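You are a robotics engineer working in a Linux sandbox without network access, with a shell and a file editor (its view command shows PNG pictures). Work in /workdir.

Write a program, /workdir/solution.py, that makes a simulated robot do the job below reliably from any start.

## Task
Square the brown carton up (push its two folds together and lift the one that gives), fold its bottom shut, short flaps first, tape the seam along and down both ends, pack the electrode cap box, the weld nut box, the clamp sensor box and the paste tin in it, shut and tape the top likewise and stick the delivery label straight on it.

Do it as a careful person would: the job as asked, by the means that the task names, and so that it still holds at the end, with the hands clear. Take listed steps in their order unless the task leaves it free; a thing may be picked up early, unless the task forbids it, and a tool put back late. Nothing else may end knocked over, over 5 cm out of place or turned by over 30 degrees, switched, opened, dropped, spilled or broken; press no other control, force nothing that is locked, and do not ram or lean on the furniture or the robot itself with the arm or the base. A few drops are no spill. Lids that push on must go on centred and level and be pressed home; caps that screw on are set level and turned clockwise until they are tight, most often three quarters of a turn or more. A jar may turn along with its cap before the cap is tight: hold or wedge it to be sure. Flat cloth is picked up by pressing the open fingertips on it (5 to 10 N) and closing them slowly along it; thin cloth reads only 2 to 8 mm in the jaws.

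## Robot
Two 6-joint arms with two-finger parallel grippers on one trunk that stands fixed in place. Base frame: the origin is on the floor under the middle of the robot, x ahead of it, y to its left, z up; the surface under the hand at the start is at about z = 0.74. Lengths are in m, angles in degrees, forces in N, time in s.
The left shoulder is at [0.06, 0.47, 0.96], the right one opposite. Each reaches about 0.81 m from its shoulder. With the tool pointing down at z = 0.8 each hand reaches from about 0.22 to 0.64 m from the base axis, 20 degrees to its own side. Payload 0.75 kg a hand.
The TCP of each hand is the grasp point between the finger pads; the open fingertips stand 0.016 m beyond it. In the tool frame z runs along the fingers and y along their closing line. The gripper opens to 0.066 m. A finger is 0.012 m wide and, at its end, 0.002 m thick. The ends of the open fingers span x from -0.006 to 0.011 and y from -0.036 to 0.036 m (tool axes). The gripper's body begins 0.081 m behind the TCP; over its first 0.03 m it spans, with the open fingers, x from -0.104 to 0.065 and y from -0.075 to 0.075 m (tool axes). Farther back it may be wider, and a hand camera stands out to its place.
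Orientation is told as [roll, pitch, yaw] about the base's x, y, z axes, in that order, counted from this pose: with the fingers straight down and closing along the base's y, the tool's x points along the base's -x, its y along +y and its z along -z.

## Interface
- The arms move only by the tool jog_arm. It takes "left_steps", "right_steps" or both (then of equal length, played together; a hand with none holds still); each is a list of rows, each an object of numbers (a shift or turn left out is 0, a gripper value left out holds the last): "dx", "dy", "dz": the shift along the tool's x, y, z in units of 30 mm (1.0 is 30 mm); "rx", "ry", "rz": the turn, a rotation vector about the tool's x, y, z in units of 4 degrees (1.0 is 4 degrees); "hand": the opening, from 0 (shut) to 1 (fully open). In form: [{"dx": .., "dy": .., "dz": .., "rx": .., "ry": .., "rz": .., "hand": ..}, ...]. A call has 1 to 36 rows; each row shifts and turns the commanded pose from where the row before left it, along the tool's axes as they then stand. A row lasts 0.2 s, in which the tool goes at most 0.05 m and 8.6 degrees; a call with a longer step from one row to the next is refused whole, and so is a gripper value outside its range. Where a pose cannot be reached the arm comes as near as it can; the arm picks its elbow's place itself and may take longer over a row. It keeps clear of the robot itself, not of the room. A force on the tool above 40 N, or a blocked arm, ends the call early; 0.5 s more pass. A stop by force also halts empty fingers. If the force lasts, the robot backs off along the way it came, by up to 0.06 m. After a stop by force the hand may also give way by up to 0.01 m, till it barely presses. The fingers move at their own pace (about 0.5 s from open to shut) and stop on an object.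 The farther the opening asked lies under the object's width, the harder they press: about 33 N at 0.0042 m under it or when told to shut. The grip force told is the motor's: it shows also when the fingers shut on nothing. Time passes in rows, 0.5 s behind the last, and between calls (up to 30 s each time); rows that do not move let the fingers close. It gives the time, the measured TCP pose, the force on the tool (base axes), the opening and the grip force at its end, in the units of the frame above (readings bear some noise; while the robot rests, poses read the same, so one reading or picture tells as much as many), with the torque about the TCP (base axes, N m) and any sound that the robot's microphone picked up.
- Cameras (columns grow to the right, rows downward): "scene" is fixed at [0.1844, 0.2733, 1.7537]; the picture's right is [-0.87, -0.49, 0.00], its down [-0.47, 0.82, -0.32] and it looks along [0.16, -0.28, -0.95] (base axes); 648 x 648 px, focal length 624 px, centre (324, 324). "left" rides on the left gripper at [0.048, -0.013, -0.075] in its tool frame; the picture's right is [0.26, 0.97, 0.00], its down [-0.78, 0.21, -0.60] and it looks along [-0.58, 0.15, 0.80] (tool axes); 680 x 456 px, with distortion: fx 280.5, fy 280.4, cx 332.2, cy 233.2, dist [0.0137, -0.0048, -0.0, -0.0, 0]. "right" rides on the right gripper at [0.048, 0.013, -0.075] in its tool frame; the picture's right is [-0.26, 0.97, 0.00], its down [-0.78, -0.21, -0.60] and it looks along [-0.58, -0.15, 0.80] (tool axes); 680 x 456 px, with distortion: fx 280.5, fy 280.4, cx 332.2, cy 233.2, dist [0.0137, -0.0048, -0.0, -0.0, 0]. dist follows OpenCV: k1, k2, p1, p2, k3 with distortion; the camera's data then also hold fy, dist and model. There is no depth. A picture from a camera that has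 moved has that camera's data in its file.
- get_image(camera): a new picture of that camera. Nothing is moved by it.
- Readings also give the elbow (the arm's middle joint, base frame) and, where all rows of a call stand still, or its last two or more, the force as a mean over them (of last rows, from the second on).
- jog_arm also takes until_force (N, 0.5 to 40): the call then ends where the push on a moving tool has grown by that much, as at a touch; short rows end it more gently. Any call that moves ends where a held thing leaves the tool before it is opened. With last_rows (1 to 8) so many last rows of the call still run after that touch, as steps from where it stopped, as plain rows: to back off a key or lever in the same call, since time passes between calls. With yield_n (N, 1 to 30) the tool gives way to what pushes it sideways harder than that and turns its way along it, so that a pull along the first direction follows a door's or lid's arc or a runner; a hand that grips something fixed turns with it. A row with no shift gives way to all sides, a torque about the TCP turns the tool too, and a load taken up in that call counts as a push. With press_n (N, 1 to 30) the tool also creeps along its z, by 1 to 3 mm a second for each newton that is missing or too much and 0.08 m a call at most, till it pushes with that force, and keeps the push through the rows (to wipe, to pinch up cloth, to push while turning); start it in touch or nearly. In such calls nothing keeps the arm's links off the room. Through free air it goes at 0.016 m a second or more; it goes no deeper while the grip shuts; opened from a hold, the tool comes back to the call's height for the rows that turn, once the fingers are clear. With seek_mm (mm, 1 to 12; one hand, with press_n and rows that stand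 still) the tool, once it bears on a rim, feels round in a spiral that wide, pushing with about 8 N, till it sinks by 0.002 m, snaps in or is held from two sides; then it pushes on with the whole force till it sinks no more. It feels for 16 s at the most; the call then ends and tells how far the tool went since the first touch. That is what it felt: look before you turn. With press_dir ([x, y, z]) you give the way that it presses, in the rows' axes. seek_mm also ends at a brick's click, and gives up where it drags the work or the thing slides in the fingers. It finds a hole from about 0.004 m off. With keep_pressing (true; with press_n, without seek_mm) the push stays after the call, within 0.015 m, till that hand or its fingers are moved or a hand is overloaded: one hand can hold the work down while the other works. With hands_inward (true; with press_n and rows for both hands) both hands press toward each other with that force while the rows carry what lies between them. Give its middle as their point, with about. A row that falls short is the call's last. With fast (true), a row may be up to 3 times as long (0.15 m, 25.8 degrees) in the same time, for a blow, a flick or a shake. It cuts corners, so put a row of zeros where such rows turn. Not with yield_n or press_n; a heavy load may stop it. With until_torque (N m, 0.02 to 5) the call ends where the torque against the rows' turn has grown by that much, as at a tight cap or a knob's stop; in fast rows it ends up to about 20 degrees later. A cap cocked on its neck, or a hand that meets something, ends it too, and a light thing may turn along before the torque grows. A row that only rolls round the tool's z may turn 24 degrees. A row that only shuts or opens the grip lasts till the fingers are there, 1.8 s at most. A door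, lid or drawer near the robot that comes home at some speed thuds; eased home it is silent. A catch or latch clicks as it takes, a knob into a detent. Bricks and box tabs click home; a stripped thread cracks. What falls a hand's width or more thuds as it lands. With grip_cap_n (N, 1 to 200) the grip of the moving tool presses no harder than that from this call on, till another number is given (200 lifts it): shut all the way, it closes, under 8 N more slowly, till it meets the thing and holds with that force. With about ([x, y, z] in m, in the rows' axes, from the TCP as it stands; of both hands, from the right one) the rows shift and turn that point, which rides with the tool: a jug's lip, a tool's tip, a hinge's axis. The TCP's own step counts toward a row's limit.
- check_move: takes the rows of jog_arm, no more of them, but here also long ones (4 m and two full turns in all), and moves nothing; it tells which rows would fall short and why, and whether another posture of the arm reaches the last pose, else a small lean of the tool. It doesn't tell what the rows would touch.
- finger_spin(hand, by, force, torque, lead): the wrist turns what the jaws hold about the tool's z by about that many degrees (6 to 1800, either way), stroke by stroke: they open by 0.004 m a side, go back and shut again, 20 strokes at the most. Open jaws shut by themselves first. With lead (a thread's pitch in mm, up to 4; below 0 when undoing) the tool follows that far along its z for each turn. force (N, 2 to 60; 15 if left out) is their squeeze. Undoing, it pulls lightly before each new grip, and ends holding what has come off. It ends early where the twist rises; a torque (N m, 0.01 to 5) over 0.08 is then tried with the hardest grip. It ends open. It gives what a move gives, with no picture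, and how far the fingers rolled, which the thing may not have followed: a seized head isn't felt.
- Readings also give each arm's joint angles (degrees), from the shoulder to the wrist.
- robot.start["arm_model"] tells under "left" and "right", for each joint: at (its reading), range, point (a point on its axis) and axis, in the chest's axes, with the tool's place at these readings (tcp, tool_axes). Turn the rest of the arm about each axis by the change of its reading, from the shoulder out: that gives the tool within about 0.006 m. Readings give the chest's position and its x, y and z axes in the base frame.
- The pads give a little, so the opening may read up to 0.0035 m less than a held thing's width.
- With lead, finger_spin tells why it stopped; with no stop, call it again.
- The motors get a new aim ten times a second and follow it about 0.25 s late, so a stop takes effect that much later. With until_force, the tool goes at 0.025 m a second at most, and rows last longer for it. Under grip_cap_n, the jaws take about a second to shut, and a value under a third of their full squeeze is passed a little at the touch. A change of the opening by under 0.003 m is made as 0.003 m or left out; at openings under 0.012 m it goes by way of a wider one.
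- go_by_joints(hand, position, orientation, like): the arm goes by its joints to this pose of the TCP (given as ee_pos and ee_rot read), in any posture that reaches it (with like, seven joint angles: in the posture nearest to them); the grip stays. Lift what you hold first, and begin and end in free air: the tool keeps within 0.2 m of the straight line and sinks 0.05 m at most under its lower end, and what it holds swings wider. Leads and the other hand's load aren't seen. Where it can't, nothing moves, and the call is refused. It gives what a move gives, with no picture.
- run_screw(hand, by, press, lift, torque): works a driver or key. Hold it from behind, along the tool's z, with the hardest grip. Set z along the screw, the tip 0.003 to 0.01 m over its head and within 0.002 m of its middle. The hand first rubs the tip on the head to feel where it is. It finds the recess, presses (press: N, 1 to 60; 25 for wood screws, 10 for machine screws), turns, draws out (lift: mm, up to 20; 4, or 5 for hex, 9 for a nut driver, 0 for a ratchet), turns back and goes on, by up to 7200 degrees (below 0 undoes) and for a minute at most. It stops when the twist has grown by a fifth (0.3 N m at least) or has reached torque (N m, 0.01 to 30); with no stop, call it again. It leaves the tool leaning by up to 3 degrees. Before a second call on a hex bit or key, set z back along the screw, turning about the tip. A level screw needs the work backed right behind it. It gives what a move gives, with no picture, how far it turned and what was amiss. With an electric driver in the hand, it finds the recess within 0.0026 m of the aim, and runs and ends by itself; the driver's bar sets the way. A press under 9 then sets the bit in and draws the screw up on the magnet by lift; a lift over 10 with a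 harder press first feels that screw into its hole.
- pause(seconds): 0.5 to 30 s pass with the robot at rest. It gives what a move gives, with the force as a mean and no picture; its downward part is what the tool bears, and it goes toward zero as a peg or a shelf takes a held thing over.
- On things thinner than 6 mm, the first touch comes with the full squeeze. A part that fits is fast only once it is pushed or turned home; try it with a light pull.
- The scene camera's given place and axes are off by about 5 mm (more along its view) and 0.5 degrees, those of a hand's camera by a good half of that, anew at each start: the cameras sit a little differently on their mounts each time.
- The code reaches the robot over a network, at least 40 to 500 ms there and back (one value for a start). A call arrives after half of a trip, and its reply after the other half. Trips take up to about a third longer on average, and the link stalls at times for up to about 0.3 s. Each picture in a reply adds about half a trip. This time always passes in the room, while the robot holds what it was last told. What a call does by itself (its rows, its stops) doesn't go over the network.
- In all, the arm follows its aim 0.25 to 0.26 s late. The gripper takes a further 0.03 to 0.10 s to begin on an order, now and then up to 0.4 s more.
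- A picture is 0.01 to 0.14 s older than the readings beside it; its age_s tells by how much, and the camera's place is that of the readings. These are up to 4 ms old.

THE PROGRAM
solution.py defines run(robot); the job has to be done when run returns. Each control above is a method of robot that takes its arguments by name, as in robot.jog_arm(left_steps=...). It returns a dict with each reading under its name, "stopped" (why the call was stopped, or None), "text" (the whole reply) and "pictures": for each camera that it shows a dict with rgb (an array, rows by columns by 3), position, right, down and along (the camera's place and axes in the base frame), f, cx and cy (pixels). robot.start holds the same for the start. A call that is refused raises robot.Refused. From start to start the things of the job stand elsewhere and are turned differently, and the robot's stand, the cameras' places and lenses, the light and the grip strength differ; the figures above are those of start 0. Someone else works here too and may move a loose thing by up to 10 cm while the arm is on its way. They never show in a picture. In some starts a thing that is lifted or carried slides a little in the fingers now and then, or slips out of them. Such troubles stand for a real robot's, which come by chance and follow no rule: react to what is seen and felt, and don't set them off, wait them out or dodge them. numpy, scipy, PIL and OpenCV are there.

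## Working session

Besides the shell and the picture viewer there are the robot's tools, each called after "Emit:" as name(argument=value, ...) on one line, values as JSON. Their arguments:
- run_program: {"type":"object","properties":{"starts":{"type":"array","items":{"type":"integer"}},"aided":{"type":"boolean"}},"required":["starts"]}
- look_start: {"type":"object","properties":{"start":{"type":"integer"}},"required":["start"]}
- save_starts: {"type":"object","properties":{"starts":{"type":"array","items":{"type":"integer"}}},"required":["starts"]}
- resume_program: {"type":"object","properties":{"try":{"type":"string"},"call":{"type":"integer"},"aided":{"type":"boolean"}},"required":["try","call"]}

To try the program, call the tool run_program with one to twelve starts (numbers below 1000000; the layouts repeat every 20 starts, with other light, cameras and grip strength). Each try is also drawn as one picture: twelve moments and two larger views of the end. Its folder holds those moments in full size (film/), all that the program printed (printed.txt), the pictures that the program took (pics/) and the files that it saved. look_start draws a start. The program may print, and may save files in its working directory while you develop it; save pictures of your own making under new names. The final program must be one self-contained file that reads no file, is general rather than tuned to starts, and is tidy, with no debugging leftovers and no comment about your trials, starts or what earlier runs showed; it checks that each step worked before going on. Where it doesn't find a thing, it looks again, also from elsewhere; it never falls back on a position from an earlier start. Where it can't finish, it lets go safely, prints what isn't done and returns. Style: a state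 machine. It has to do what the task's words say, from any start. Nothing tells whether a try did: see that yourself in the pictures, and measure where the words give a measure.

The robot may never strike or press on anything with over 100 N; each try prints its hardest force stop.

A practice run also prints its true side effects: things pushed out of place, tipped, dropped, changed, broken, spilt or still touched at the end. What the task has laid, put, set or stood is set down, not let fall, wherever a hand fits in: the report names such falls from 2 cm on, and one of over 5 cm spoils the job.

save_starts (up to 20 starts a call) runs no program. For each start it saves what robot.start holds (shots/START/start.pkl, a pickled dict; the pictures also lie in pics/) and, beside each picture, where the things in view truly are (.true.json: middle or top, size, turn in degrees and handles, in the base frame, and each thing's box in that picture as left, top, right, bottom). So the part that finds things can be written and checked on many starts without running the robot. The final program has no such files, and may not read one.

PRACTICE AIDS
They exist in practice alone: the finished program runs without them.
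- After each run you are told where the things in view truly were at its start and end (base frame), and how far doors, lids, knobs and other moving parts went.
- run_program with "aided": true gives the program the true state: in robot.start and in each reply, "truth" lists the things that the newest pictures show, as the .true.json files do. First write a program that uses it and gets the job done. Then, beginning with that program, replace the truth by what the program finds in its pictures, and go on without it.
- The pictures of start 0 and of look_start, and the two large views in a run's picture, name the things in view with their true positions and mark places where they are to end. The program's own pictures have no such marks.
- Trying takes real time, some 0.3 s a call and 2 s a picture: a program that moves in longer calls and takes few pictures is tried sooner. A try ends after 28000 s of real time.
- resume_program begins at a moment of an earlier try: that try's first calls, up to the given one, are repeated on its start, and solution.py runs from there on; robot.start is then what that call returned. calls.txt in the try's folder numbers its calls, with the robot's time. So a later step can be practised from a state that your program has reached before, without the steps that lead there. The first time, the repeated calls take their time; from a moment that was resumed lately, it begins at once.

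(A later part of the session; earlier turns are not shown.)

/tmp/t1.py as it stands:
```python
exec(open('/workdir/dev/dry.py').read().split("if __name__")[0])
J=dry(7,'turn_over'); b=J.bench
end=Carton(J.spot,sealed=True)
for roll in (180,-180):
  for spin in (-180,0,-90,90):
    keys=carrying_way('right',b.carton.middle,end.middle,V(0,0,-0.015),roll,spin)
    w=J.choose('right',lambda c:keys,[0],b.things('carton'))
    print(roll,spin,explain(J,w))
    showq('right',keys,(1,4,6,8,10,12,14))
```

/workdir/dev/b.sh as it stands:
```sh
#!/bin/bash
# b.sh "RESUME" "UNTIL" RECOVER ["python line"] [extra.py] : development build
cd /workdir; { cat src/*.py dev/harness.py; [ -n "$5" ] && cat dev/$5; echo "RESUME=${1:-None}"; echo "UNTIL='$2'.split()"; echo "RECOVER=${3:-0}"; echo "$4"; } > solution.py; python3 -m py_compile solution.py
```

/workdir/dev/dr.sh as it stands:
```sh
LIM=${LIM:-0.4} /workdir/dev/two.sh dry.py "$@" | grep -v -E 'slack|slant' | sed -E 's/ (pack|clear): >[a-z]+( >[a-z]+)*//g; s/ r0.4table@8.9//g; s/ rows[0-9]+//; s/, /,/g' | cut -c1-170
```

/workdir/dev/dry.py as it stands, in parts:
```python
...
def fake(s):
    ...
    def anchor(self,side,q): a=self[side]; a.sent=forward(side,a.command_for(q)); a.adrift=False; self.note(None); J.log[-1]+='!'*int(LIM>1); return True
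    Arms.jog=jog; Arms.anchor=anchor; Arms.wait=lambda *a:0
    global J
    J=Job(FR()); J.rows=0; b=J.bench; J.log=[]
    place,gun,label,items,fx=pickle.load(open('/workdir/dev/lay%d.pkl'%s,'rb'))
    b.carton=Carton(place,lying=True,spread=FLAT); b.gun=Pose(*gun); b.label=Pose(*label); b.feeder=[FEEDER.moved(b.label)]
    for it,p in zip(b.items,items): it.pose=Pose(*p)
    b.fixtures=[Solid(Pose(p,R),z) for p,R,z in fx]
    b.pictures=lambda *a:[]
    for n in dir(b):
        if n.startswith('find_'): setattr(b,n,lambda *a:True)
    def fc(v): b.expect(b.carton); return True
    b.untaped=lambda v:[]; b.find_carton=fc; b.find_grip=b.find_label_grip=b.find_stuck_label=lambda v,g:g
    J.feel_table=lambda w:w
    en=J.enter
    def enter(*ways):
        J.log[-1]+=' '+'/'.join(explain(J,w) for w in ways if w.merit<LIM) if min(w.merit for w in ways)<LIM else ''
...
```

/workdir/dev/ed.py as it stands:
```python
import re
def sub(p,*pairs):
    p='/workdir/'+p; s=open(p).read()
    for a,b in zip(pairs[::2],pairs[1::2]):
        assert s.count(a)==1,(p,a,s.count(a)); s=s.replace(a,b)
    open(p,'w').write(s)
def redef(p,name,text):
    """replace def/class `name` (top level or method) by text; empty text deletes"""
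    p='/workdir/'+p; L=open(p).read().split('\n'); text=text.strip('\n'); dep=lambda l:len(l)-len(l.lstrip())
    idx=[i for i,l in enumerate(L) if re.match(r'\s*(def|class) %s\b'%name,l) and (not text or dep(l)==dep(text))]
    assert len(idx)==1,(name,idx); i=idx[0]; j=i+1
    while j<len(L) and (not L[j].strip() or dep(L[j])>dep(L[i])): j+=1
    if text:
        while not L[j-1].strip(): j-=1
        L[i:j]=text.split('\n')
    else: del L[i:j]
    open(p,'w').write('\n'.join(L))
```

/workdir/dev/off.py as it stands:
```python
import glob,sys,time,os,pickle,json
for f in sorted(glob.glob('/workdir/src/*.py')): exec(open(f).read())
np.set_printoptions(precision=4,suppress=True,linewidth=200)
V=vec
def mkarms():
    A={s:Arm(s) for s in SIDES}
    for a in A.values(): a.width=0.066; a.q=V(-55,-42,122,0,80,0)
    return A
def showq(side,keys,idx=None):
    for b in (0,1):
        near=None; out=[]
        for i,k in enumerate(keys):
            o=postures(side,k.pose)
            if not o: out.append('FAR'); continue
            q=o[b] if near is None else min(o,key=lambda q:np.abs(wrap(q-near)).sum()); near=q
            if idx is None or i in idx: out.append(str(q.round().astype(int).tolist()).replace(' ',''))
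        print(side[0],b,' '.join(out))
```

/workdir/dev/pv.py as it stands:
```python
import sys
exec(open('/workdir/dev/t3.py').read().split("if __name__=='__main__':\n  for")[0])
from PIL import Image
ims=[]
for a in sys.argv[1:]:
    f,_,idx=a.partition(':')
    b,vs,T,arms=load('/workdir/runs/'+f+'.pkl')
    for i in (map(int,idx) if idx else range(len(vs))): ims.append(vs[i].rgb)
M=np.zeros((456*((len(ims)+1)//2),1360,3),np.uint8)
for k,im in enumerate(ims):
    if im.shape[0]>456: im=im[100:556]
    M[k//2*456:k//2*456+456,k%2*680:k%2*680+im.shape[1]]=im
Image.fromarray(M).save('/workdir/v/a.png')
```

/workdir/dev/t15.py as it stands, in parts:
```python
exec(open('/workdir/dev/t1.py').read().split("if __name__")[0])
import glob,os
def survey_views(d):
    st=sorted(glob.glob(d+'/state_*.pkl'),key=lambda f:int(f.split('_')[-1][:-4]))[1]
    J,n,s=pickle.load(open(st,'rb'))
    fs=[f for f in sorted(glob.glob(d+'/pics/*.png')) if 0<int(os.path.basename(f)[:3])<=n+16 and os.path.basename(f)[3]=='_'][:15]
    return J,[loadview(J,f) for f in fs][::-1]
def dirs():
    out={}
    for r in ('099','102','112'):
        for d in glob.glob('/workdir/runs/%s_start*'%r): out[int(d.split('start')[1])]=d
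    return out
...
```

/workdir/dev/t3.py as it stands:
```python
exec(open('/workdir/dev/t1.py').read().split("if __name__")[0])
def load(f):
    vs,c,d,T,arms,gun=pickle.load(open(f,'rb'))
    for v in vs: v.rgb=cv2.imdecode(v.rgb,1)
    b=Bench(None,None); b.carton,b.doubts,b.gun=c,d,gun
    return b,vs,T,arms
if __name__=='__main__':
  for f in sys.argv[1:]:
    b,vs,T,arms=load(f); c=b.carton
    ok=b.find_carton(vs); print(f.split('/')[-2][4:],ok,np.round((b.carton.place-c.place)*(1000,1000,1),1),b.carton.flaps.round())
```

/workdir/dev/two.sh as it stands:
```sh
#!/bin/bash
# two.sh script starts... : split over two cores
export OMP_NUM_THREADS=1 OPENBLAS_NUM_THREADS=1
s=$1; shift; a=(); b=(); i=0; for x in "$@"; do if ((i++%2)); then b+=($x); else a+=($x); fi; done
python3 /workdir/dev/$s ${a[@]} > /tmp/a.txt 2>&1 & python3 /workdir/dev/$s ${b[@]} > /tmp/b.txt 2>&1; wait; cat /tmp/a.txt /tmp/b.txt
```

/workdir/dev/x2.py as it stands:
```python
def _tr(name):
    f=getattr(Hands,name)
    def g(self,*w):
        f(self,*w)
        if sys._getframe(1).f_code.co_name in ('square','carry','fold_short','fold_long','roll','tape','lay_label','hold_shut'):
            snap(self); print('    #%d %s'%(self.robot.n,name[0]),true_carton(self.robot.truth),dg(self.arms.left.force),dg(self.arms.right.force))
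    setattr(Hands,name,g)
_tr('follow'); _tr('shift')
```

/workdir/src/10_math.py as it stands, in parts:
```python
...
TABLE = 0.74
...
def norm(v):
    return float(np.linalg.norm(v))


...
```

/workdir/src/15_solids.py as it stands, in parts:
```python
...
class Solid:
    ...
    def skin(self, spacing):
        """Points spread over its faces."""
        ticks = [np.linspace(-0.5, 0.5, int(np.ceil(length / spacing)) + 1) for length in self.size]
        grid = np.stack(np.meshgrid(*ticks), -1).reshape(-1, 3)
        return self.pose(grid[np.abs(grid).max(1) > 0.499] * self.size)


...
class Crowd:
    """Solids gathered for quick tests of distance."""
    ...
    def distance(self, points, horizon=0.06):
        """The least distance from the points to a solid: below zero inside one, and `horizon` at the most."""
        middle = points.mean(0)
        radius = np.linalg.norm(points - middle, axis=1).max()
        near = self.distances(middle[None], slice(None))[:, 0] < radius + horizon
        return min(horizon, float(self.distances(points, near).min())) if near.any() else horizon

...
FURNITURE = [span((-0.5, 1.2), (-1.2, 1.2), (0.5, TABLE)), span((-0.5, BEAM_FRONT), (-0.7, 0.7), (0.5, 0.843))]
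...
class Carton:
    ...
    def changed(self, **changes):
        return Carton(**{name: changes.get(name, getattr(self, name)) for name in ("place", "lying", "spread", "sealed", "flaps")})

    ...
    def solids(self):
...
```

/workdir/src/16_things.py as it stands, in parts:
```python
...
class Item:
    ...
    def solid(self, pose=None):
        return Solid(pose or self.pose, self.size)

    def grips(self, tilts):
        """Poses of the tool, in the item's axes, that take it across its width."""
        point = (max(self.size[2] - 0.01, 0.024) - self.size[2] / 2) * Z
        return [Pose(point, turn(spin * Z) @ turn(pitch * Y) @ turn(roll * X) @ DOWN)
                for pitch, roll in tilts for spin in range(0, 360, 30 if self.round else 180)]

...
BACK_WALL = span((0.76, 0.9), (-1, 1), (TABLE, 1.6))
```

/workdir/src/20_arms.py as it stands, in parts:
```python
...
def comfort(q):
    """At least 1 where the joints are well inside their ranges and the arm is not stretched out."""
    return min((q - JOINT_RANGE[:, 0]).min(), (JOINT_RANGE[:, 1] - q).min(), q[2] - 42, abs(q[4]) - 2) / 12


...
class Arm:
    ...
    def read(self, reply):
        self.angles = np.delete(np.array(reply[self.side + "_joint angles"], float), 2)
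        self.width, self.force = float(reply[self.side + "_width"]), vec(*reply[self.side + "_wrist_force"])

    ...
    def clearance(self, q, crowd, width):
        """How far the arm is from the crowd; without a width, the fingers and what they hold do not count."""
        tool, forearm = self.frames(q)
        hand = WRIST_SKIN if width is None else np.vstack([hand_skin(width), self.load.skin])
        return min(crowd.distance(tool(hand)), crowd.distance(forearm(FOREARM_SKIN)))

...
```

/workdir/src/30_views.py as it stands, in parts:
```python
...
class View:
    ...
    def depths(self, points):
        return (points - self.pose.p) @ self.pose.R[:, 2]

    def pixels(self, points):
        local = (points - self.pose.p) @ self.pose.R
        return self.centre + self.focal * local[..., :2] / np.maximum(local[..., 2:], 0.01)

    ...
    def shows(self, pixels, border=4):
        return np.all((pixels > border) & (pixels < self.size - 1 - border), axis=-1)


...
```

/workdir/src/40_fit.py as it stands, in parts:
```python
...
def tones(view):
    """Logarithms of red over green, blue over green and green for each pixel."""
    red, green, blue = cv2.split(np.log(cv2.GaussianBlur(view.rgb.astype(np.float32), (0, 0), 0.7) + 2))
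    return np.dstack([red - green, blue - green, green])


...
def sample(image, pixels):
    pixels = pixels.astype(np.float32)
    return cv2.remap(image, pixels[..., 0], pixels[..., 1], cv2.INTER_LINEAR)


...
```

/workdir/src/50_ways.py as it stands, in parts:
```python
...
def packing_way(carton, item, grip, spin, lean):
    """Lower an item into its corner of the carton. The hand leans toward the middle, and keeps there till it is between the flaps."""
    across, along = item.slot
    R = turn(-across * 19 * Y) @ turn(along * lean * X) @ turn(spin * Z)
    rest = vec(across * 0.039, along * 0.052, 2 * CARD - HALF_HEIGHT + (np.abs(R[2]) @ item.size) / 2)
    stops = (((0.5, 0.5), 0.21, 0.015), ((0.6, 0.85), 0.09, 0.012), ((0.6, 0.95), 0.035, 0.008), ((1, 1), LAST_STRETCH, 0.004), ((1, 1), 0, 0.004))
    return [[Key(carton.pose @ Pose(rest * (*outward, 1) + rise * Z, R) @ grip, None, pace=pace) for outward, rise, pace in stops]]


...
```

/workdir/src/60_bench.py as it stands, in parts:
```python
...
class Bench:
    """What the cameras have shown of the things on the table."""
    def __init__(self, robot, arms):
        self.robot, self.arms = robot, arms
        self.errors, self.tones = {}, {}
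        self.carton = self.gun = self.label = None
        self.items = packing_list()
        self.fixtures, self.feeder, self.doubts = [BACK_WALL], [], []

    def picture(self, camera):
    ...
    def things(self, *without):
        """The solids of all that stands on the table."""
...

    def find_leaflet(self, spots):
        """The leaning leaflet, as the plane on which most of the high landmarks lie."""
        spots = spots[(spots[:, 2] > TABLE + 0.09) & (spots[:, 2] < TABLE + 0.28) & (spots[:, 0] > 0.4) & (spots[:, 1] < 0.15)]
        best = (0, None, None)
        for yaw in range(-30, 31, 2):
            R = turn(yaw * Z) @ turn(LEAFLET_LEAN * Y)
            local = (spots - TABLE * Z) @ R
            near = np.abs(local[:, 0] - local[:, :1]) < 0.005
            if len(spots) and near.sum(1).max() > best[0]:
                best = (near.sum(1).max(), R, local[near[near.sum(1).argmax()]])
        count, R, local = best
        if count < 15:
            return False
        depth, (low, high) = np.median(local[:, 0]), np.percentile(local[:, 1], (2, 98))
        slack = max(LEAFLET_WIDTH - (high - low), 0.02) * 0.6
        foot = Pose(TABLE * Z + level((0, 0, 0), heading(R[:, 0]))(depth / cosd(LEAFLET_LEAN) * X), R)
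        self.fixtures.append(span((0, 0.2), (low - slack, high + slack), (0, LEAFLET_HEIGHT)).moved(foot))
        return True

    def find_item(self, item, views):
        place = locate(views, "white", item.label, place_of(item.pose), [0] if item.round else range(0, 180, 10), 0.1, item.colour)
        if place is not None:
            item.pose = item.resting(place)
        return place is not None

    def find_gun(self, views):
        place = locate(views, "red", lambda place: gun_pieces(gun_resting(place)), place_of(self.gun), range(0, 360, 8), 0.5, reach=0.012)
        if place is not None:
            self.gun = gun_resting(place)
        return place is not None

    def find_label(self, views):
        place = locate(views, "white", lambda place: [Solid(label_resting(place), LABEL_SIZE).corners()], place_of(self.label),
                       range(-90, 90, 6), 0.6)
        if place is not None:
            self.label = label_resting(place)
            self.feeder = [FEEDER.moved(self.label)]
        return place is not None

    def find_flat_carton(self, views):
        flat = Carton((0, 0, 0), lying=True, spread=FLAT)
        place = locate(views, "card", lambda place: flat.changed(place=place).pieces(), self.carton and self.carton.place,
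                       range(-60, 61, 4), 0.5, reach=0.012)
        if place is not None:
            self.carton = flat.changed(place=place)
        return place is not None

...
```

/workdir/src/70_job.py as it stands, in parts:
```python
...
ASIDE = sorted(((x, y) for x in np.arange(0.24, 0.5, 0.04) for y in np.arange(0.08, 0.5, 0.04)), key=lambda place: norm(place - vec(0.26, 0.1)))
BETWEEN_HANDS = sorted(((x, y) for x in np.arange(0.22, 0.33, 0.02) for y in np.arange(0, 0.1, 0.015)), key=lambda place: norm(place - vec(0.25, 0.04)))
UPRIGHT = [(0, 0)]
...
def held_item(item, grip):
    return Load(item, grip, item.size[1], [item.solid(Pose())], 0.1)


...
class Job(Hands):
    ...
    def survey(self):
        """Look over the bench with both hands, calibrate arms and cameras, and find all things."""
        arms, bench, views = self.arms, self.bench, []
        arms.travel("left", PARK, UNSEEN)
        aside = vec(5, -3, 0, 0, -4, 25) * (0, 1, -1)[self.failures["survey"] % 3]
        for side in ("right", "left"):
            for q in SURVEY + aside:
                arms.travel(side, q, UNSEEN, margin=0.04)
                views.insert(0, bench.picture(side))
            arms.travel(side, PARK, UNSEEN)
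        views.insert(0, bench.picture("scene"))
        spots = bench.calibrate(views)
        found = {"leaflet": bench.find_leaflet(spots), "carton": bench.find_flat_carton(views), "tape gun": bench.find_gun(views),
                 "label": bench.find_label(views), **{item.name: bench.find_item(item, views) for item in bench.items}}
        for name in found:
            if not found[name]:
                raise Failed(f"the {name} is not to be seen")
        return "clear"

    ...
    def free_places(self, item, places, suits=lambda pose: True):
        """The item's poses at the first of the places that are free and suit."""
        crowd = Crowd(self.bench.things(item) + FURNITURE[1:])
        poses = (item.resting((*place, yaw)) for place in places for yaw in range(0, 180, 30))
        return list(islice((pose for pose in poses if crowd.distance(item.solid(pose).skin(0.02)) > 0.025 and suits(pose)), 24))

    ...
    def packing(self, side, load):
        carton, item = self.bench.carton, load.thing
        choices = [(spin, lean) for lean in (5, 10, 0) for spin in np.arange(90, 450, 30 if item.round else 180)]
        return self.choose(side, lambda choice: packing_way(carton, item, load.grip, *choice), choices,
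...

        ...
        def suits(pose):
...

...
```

```bash
cd /workdir; python - <<'EOF'
exec(open('/workdir/dev/ed.py').read())
sub('src/60_bench.py','''        self.fixtures, self.feeder, self.doubts = [BACK_WALL], [], []
''','''        self.fixtures, self.feeder, self.doubts, self.edges = [BACK_WALL], [], [], None
''','''    def find_leaflet(self, spots):''','''    def find_table(self, views):
        """The table's edges, as the least and greatest x and y at which its tone shows."""
        ground = np.moveaxis(np.mgrid[0.1:0.7:0.005, -1.1:0.8:0.005, TABLE:TABLE + 1][..., 0], 0, -1)
        bare = np.zeros(ground.shape[:2], bool)
        for view in views:
            tone = sample(tones(view), np.where(view.depths(ground)[..., None] > 0.05, view.pixels(ground), -9)) - view.table
            bare |= (np.linalg.norm(tone[..., :2], axis=-1) < 0.05) & (tone[..., 2] > -0.6)
        top = ground[bare.mean(1) > 0.2][:, bare.mean(0) > 0.2, :2].reshape(-1, 2)
        if len(top):
            self.edges = top.min(0), top.max(0)
        return len(top) > 0

    def inset(self, points):
        """How far all the points are inside the table's edges."""
        return min((points[:, :2] - self.edges[0]).min(), (self.edges[1] - points[:, :2]).min())

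    def find_leaflet(self, spots):''')
sub('src/70_job.py','''        found = {"leaflet": bench.find_leaflet(spots), "carton": bench.find_flat_carton(views), "tape gun": bench.find_gun(views),
                 "label": bench.find_label(views), **{item.name: bench.find_item(item, views) for item in bench.items}}''',
'''        found = {"table": bench.find_table(views), "leaflet": bench.find_leaflet(spots), "carton": bench.find_flat_carton(views),
                 "tape gun": bench.find_gun(views), "label": bench.find_label(views),
                 **{item.name: bench.find_item(item, views) for item in bench.items}}''',
'''        return list(islice((pose for pose in poses if crowd.distance(item.solid(pose).skin(0.02)) > 0.025 and suits(pose)), 24))''',
'''        free = (pose for pose in poses for skin in [item.solid(pose).skin(0.02)] if self.bench.inset(skin) > 0.005 and crowd.distance(skin) > 0.025)
        return list(islice(filter(suits, free), 24))''',
'''for x in np.arange(0.22, 0.33, 0.02) for y in np.arange(0, 0.1, 0.015))''','''for x in np.arange(0.22, 0.37, 0.015) for y in np.arange(0, 0.1, 0.015))''')
EOF
cat > dev/t16.py <<'EOF'
exec(open('/workdir/dev/t15.py').read().split("if __name__=='__main__':\n  rows")[0])
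E={}
for s,d in sorted(dirs().items()):
    J,vs=survey_views(d); b=Bench(None,None); b.find_table(vs); E[s]=b.edges; print(s,np.round(b.edges,3).ravel(),end=' | ')
pickle.dump(E,open('/workdir/dev/edges.pkl','wb'))
EOF
python dev/t16.py; sed -i "s|^    b.pictures=lambda \*a:\[\]|    b.pictures=lambda *a:[]; b.edges=pickle.load(open('/workdir/dev/edges.pkl','rb'))[s]|" dev/dry.py; echo; time dev/dr.sh 3 8 16 13 17 5 12 19
```

```text
0 [ 0.205 -0.86   0.695  0.57 ] | 1 [ 0.195 -0.945  0.695  0.455] | 2 [ 0.205 -1.035  0.695  0.41 ] | 3 [ 0.255 -0.98   0.695  0.455] | 4 [ 0.21  -0.95   0.695  0.51 ] | 5 [ 0.2   -0.995  0.695  0.405] | 6 [ 0.175 -0.91   0.695  0.515] | 7 [ 0.17  -0.94   0.695  0.455] | 8 [ 0.255 -0.965  0.695  0.455] | 9 [ 0.165 -0.955  0.695  0.45 ] | 10 [ 0.16  -0.97   0.695  0.465] | 11 [ 0.175 -0.91   0.695  0.5  ] | 12 [ 0.195 -1.     0.695  0.415] | 13 [ 0.2   -0.91   0.695  0.515] | 14 [ 0.195 -1.005  0.695  0.405] | 15 [ 0.205 -0.95   0.695  0.45 ] | 16 [ 0.25  -0.91   0.695  0.52 ] | 17 [ 0.175 -0.86   0.695  0.555] | 18 [ 0.2   -0.885  0.695  0.5  ] | 19 [ 0.17  -0.895  0.695  0.5  ] | 
3 [375,-195,13] [390,-195,19] 20s square: l0.2carton@17/24 square: l0.2table@3/21 r0.1carton@5/9 r0.2table@8/9 r0.2table@8/9 r0.2table@8/9
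16 [375,-195,13] [390,-195,19] 13s r0.2table@8/9 r0.1carton@5/9 r0.2table@8/9 r0.2table@8/9
17 [375,-195,13] [390,-195,19] 12s r0.2table@8/9 r0.2table@8/9 r0.2table@8/9 r0.1carton@5/9
12 [375,-195,13] [390,-165,22] 23s r0.2table@8/9 r0.2table@8/9 r0.1carton@5/9 r0.2table@8/9
8 [375,-195,13] [390,-165,19] 16s r0.2table@8/9 r0.2table@8/9 r0.1carton@5/9 r0.2table@8/9
13 [375,-195,13] [390,-195,19] 14s r0.2table@8/9 r0.2table@8/9 r0.1carton@5/9 r0.2table@8/9
5 [375,-195,13] [390,-195,19] 13s r0.2table@8/9 r0.2table@8/9 r0.2table@8/9 r0.1carton@5/9
19 [375,-195,13] [390,-195,19] 14s r0.2table@8/9 r0.2table@8/9 r0.2table@8/9 r0.1carton@5/9
real	1m11.078s
user	2m7.889s
sys	0m1.001s
```

```bash
cd /workdir; cat > /tmp/a.py <<'EOF'
exec(open('/workdir/dev/t1.py').read().split("if __name__")[0])
np.set_printoptions(precision=3,suppress=True,linewidth=200)
J,n,st=pickle.load(open('/workdir/runs/112_start19/state_420.pkl','rb'))
a=J.arms.right; c=J.bench.carton
for it in J.bench.items: it.pose=None
for it in J.bench.items:
    load=held_item(it,it.grips(UPRIGHT)[0]); a.load=load; a.width=load.width
    w=J.packing('right',load); print(it.name,round(w.merit,2),w.choice,[round(comfort(q),1) for q in w.path])
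    for nm,sol in zip(('f','f+','f-','r','r+','r-','b','b+','b-','l','l+','l-'),c.changed(flaps=[-5]*4).solids()):
        d=np.array([a.clearance(q,Crowd([sol]),None) for q in w.path])*1000
        if d.min()<12: print('   ',nm,d.round())
    print('    table',np.array([a.clearance(q,Crowd(FURNITURE),None) for q in w.path])*1000)
    print('    things',np.array([a.clearance(q,Crowd(J.bench.things(it,'carton')),a.width) for q in w.path])*1000)
EOF
python /tmp/a.py; sed -n 36,60p src/15_solids.py
```

```text
electrode cap box 0.14 (np.int64(90), 0) [np.float64(4.5), np.float64(4.2), np.float64(3.7), np.float64(3.3), np.float64(2.8), np.float64(2.4), np.float64(2.0), np.float64(1.9), np.float64(1.7)]
    f+ [60. 60. 51. 24. 11.  5.  2. 16. 15.]
    r [60. 60. 60. 60. 60. 60. 34. 13.  3.]
    r+ [60. 60. 60. 43. 19. 14.  9.  4.  3.]
    b+ [60. 60. 60. 60. 47. 30. 26.  9.  8.]
    table [60. 60. 60. 60. 60. 60. 60. 60. 60.]
    things [60. 60. 60. 60. 60. 60. 60. 60. 60.]
weld nut box 0.18 (np.int64(270), 10) [np.float64(4.5), np.float64(4.0), np.float64(3.6), np.float64(3.2), np.float64(2.8), np.float64(2.4), np.float64(2.0), np.float64(1.9), np.float64(1.8)]
    f+ [60. 60. 57. 30. 15.  6.  3. 17. 15.]
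    b+ [60. 60. 60. 60. 50. 30. 25.  7.  6.]
    table [60. 60. 60. 60. 60. 60. 60. 60. 60.]
    things [60. 60. 60. 60. 60. 60. 60. 60. 60.]
clamp sensor box 0.21 (np.int64(270), 10) [np.float64(1.1), np.float64(1.5), np.float64(1.9), np.float64(2.3), np.float64(2.7), np.float64(2.8), np.float64(2.6), np.float64(2.6), np.float64(2.4)]
    f+ [60. 60. 60. 60. 48. 28. 24.  6.  5.]
    b+ [60. 60. 55. 28. 15.  6.  3. 17. 16.]
    table [60. 60. 60. 60. 60. 60. 60. 60. 60.]
    things [60. 60. 60. 60. 60. 60. 60. 60. 60.]
paste tin 0.19 (np.int64(90), 5) [np.float64(0.6), np.float64(1.1), np.float64(1.5), np.float64(1.9), np.float64(2.4), np.float64(2.7), np.float64(2.8), np.float64(2.8), np.float64(2.6)]
    f+ [60. 60. 60. 60. 51. 31. 25.  8.  7.]
    r+ [60. 60. 60. 56. 30. 20. 16. 12. 10.]
    b+ [60. 60. 57. 29. 15.  5.  3. 17. 15.]
    table [60. 60. 60. 60. 60. 60. 60. 60. 60.]
    things [60. 60. 60. 60. 60. 60. 60. 60. 60.]
    """Solids gathered for quick tests of distance."""

    def __init__(self, solids):
        self.middles = np.array([s.pose.p for s in solids]).reshape(-1, 3)
        self.axes = np.array([s.pose.R for s in solids]).reshape(-1, 3, 3)
        self.halves = np.array([s.size / 2 for s in solids]).reshape(-1, 1, 3)

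    def distance(self, points, horizon=0.06):
        """The least distance from the points to a solid: below zero inside one, and `horizon` at the most."""
        middle = points.mean(0)
        radius = np.linalg.norm(points - middle, axis=1).max()
        near = self.distances(middle[None], slice(None))[:, 0] < radius + horizon
        return min(horizon, float(self.distances(points, near).min())) if near.any() else horizon

    def distances(self, points, chosen):
        over = np.abs((points - self.middles[chosen, None]) @ self.axes[chosen]) - self.halves[chosen]
        return np.linalg.norm(np.maximum(over, 0), axis=2) + np.minimum(over.max(2), 0)


WRIST_PARTS = [span((-0.026, 0.026), (-0.075, 0.075), (-0.112, -0.081)),
               span((0.026, 0.066), (-0.03, 0.03), (-0.112, -0.078)),
               span((-0.107, -0.026), (-0.022, 0.022), (-0.13, -0.081)),
               span((-0.045, 0.035), (-0.036, 0.036), (-0.22, -0.112))]
WRIST_SKIN = np.vstack([part.skin(0.02) for part in WRIST_PARTS])
FINGER_SKIN = np.array([(x * (1 + 22 * back), y * (0.003 + 0.38 * back), 0.016 - back)
```

```bash
cd /workdir; python - <<'EOF'
exec(open('/workdir/dev/ed.py').read())
sub('src/50_ways.py','''(((0.5, 0.5), 0.21, 0.015), ((0.6, 0.85), 0.09, 0.012), ((0.6, 0.95), 0.035, 0.008),''','''(((0.5, 0.5), 0.21, 0.015), ((0.75, 0.85), 0.1, 0.012), ((0.72, 0.95), 0.037, 0.008),''')
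EOF
python /tmp/a.py | grep -v "table\|things" | cut -c1-70; sed -n '/#4[3-9][0-9] .*== fetch_gun/,$p' runs/112_start2/log.txt | grep -v "^[a-z_]*: " | cut -c1-170 | head -30; grep -n "" runs/112_start2/calls.txt | sed -n 460,472p | cut -c1-60 | tr '\n' ' '
```

```text
electrode cap box 0.46 (np.int64(90), 5) [np.float64(4.2), np.float64(
    f+ [60. 60. 58. 34. 21. 10.  7. 16. 15.]
    r+ [60. 60. 60. 60. 36. 23. 17. 13. 11.]
    b+ [60. 60. 60. 60. 54. 28. 21.  8.  7.]
weld nut box 0.47 (np.int64(270), 5) [np.float64(4.3), np.float64(4.2)
    f+ [60. 60. 60. 38. 23. 12.  8. 17. 15.]
    b+ [60. 60. 60. 60. 58. 31. 21.  8.  7.]
    l+ [60. 60. 60. 60. 38. 21. 16. 12. 10.]
clamp sensor box 0.41 (np.int64(270), 5) [np.float64(0.9), np.float64(
    f+ [60. 60. 60. 60. 54. 28. 20.  7.  6.]
    b+ [60. 60. 60. 36. 22. 12.  8. 17. 16.]
    l+ [60. 60. 60. 60. 36. 23. 17. 12. 11.]
paste tin 0.46 (np.int64(90), 5) [np.float64(0.6), np.float64(1.1), np
    f+ [60. 60. 60. 60. 57. 31. 21.  8.  7.]
    r+ [60. 60. 60. 60. 37. 21. 16. 12. 10.]
    b+ [60. 60. 60. 38. 23. 12.  8. 17. 15.]
#447 t949 cpu36 pic156 == fetch_gun
   #450 t954 gun ok (340,-662,0.5) [[0.332, -0.663, 0.769]]
   #450 enter r 1.0 (P[50,0,5][0,0,180],0)
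   #454 t964 gun ok (340,-660,-0.5) [[0.332, -0.663, 0.769]]
#457 t972 cpu37 pic160 == seat_gun
   #457 enter r 1.0 (-0.2,0.1)
   log find_grip AttributeError("'NoneType' object has no attribute 'p'")
   FAILED #462 the tape gun is not to be seen in the hand ['seat_gun', 'see_grip']
#462 t986 cpu37 pic162 == recover
   #465 enter r 1.0 (P[50,0,5][0,0,180],0)
   STOP #469 t1006 stopped in row 7 (right hand): the held thing left the tool; the commanded pose is now the measured one F [-1,2,2] [2,0,0]
   NOTE #469 t1006 heard: thud
   NOTE #469 t1006 stopped in row 7 (right hand): the held thing left the tool; the commanded pose is now the measured one
   FAILED #469 stopped in row 7 (right hand): the held thing left the tool; the commanded pose is now the measured one ['recover', 'put_gun', 'g', 'follow', 'follow', 'pl
#469 t1006 cpu37 pic162 == recover
#473 t1012 cpu37 pic162 == fetch_gun
   #477 t1016 gun NO (341,-661,-0.2) [[0.314, -0.762, 0.761]]
   #480 t1019 gun NO (341,-661,-0.2) [[0.314, -0.762, 0.761]]
   #483 t1022 gun NO (341,-661,-0.2) [[0.314, -0.762, 0.761]]
   FAILED #483 the tape gun is not to be seen ['fetch_gun', 'take_gun', 'look_round']
#483 t1022 cpu39 pic168 == recover
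#484 t1024 cpu39 pic168 == fetch_gun
   #487 t1026 gun NO (341,-661,-0.2) [[0.314, -0.762, 0.761]]
   #490 t1029 gun NO (341,-661,-0.2) [[0.314, -0.762, 0.761]]
   #493 t1032 gun NO (341,-661,-0.2) [[0.314, -0.762, 0.761]]
   FAILED #493 the tape gun is not to be seen ['fetch_gun', 'take_gun', 'look_round']
#493 t1032 cpu41 pic174 == recover
#494 t1034 cpu41 pic174 == fetch_gun
   #497 t1036 gun NO (341,-661,-0.2) [[0.314, -0.762, 0.761]]
   #500 t1039 gun NO (341,-661,-0.2) [[0.314, -0.762, 0.761]]
460:460 986.2 s jog_arm 461:461 986.3 s get_image 462:462 986.5 s get_image 463:463 987.7 s jog_arm 464:464 989.8 s pause 465:465 990.6 s jog_arm 466:466 995.8 s jog_arm 467:467 996.9 s go_by_joints 468:468 1004.4 s jog_arm 469:469 1006.7 s jog_arm 470:470 1007.5 s jog_arm 471:471 1009.7 s pause 472:472 1010.5 s jog_arm 
```

```bash
cd /workdir; for r in 095 099 102 112; do grep -H -E "STOP.*left the tool|FAILED.*slipped|thud" runs/${r}_start*/log.txt | sed -E 's/runs\///; s/\/log.txt//; s/; the commanded.*//' | cut -c1-120; done; ls runs/112_start2/pics | grep png | awk -F_ '$1>600 && $1<660' | head -12 | tr '\n' ' '; python dev/pv.py 112_start2/gun_477:01 112_start2/gun_480:1 112_start2/gun_483:1
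```

```text
095_start1:   STOP #191 t475 stopped in row 8 (left hand): the held thing left the tool
095_start1:   STOP #334 t835 stopped in row 7 (left hand): the held thing left the tool
099_start1:   STOP #347 t781 stopped in row 7 (left hand): the held thing left the tool
099_start1:   STOP #410 t904 stopped in row 1 (left hand): the held thing left the tool
099_start1:   STOP #433 t943 stopped in row 17 (left hand): the held thing left the tool
099_start2:   STOP #172 t392 stopped in row 6 (right hand): the held thing left the tool
099_start2:   STOP #205 t463 stopped in row 17 (right hand): the held thing left the tool
099_start3:   STOP #441 t1191 stopped in row 3 (right hand): the held thing left the tool
099_start3:   FAILED #443 the tape gun has slipped out of the right hand ['recover', 'free_hands', 'grip', 'move']
099_start3:   STOP #516 t1381 stopped in row 13 (right hand): the held thing left the tool
099_start5:   STOP #142 t387 stopped in row 7 (right hand): the held thing left the tool
099_start5:   STOP #366 t970 stopped in row 14 (left hand): the held thing left the tool
099_start6:   STOP #43 t129 stopped in row 6 (right hand): the held thing left the tool
099_start7:   STOP #406 t1067 stopped in row 1 (left hand): the held thing left the tool
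102_start0:   STOP #395 t880 stopped in row 7 (left hand): the held thing left the tool
102_start10:   STOP #455 t1156 stopped in row 7 (left hand): the held thing left the tool
102_start11:   STOP #180 t380 stopped in row 7 (left hand): the held thing left the tool
102_start11:   STOP #451 t940 stopped in row 3 (left hand): the held thing left the tool
102_start12:   STOP #131 t311 stopped in row 7 (right hand): the held thing left the tool
102_start13:   STOP #179 t393 stopped in row 7 (right hand): the held thing left the tool
102_start14:   STOP #199 t494 stopped in row 7 (left hand): the held thing left the tool
102_start15:   STOP #152 t367 stopped in row 7 (left hand): the held thing left the tool
102_start2:   STOP #147 t332 stopped in row 7 (right hand): the held thing left the tool
102_start2:   STOP #317 t677 stopped in row 7 (right hand): the held thing left the tool
102_start2:   STOP #440 t933 stopped in row 7 (left hand): the held thing left the tool
102_start4:   STOP #146 t343 stopped in row 7 (right hand): the held thing left the tool
102_start6:   STOP #325 t716 stopped in row 8 (left hand): the held thing left the tool
102_start6:   STOP #426 t921 stopped in row 16 (left hand): the held thing left the tool
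102_start8:   STOP #463 t1026 stopped in row 3 (left hand): the held thing left the tool
102_start9:   STOP #181 t375 stopped in row 7 (left hand): the held thing left the tool
102_start9:   STOP #466 t945 stopped in row 10 (left hand): the held thing left the tool
102_start9:   STOP #505 t1004 stopped in row 10 (right hand): the held thing left the tool
112_start0:   STOP #147 t354 stopped in row 7 (left hand): the held thing left the tool
112_start11:   STOP #131 t309 stopped in row 7 (right hand): the held thing left the tool
112_start12:   STOP #131 t317 stopped in row 7 (left hand): the held thing left the tool
112_start12:   STOP #494 t1039 stopped in row 4 (left hand): the held thing left the tool
112_start14:   STOP #173 t461 stopped in row 8 (left hand): the held thing left the tool
112_start16:   NOTE #79 t201 heard: thud
112_start16:   STOP #158 t373 stopped in row 7 (right hand): the held thing left the tool
112_start18:   STOP #144 t340 stopped in row 7 (left hand): the held thing left the tool
112_start19:   STOP #309 t671 stopped in row 7 (right hand): the held thing left the tool
112_start2:   STOP #415 t907 stopped in row 7 (left hand): the held thing left the tool
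112_start2:   STOP #469 t1006 stopped in row 7 (right hand): the held thing left the tool
112_start2:   NOTE #469 t1006 heard: thud
112_start6:   STOP #149 t372 stopped in row 7 (right hand): the held thing left the tool
112_start6:   STOP #473 t1014 stopped in row 1 (left hand): the held thing left the tool
112_start9:   STOP #164 t357 stopped in row 7 (left hand): the held thing left the tool
```

View /workdir/v/a.png

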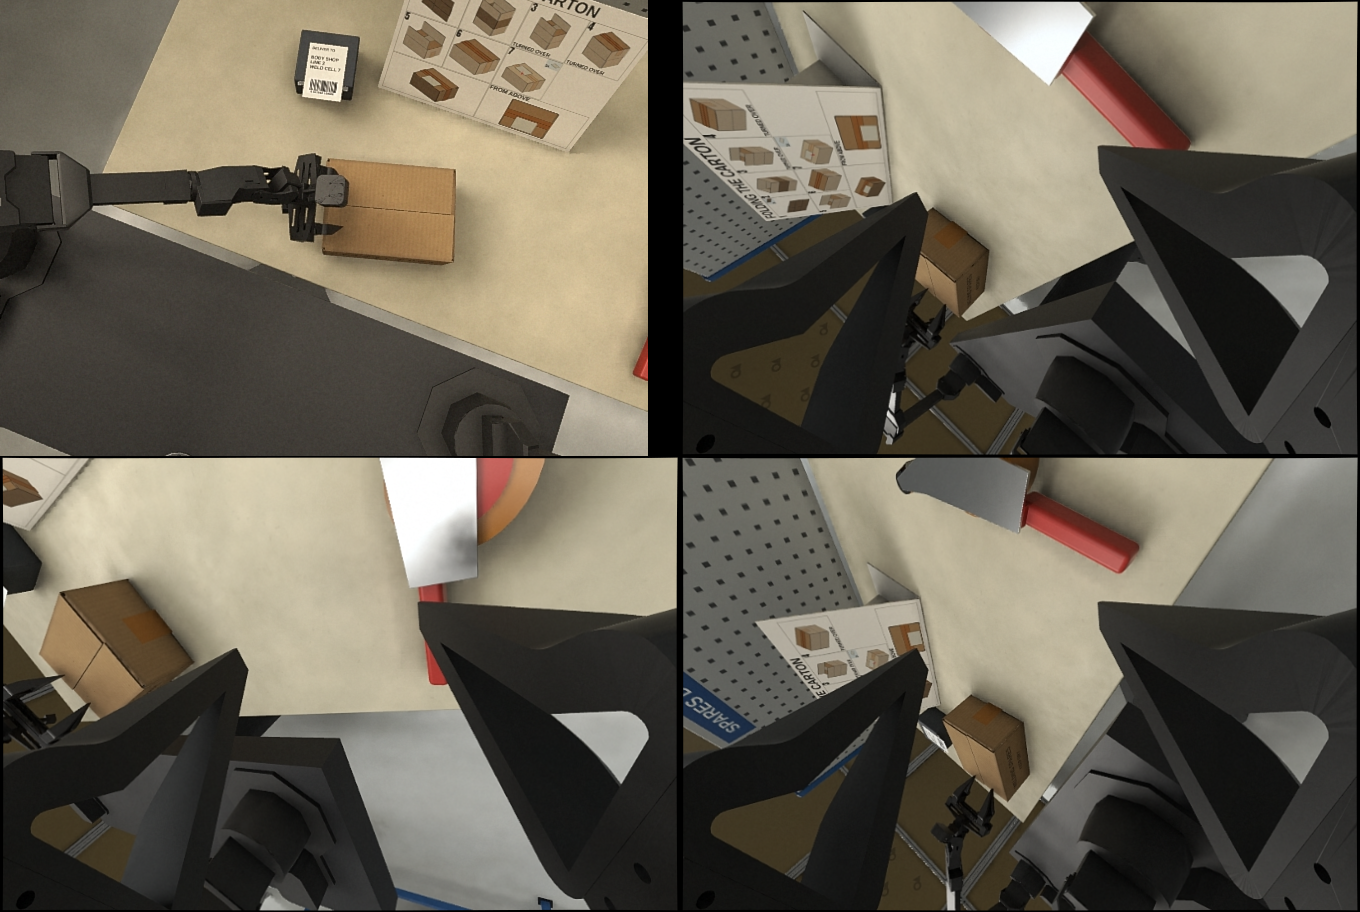

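```bash
cd /workdir; dev/dr.sh 13 17 | cut -c1-120; dev/b.sh None "" 1 "" x2.py; python -m py_compile solution.py
```

```text
13 [375,-195,13] [390,-195,19] 13s
17 [375,-195,13] [390,-195,19] 12s
```

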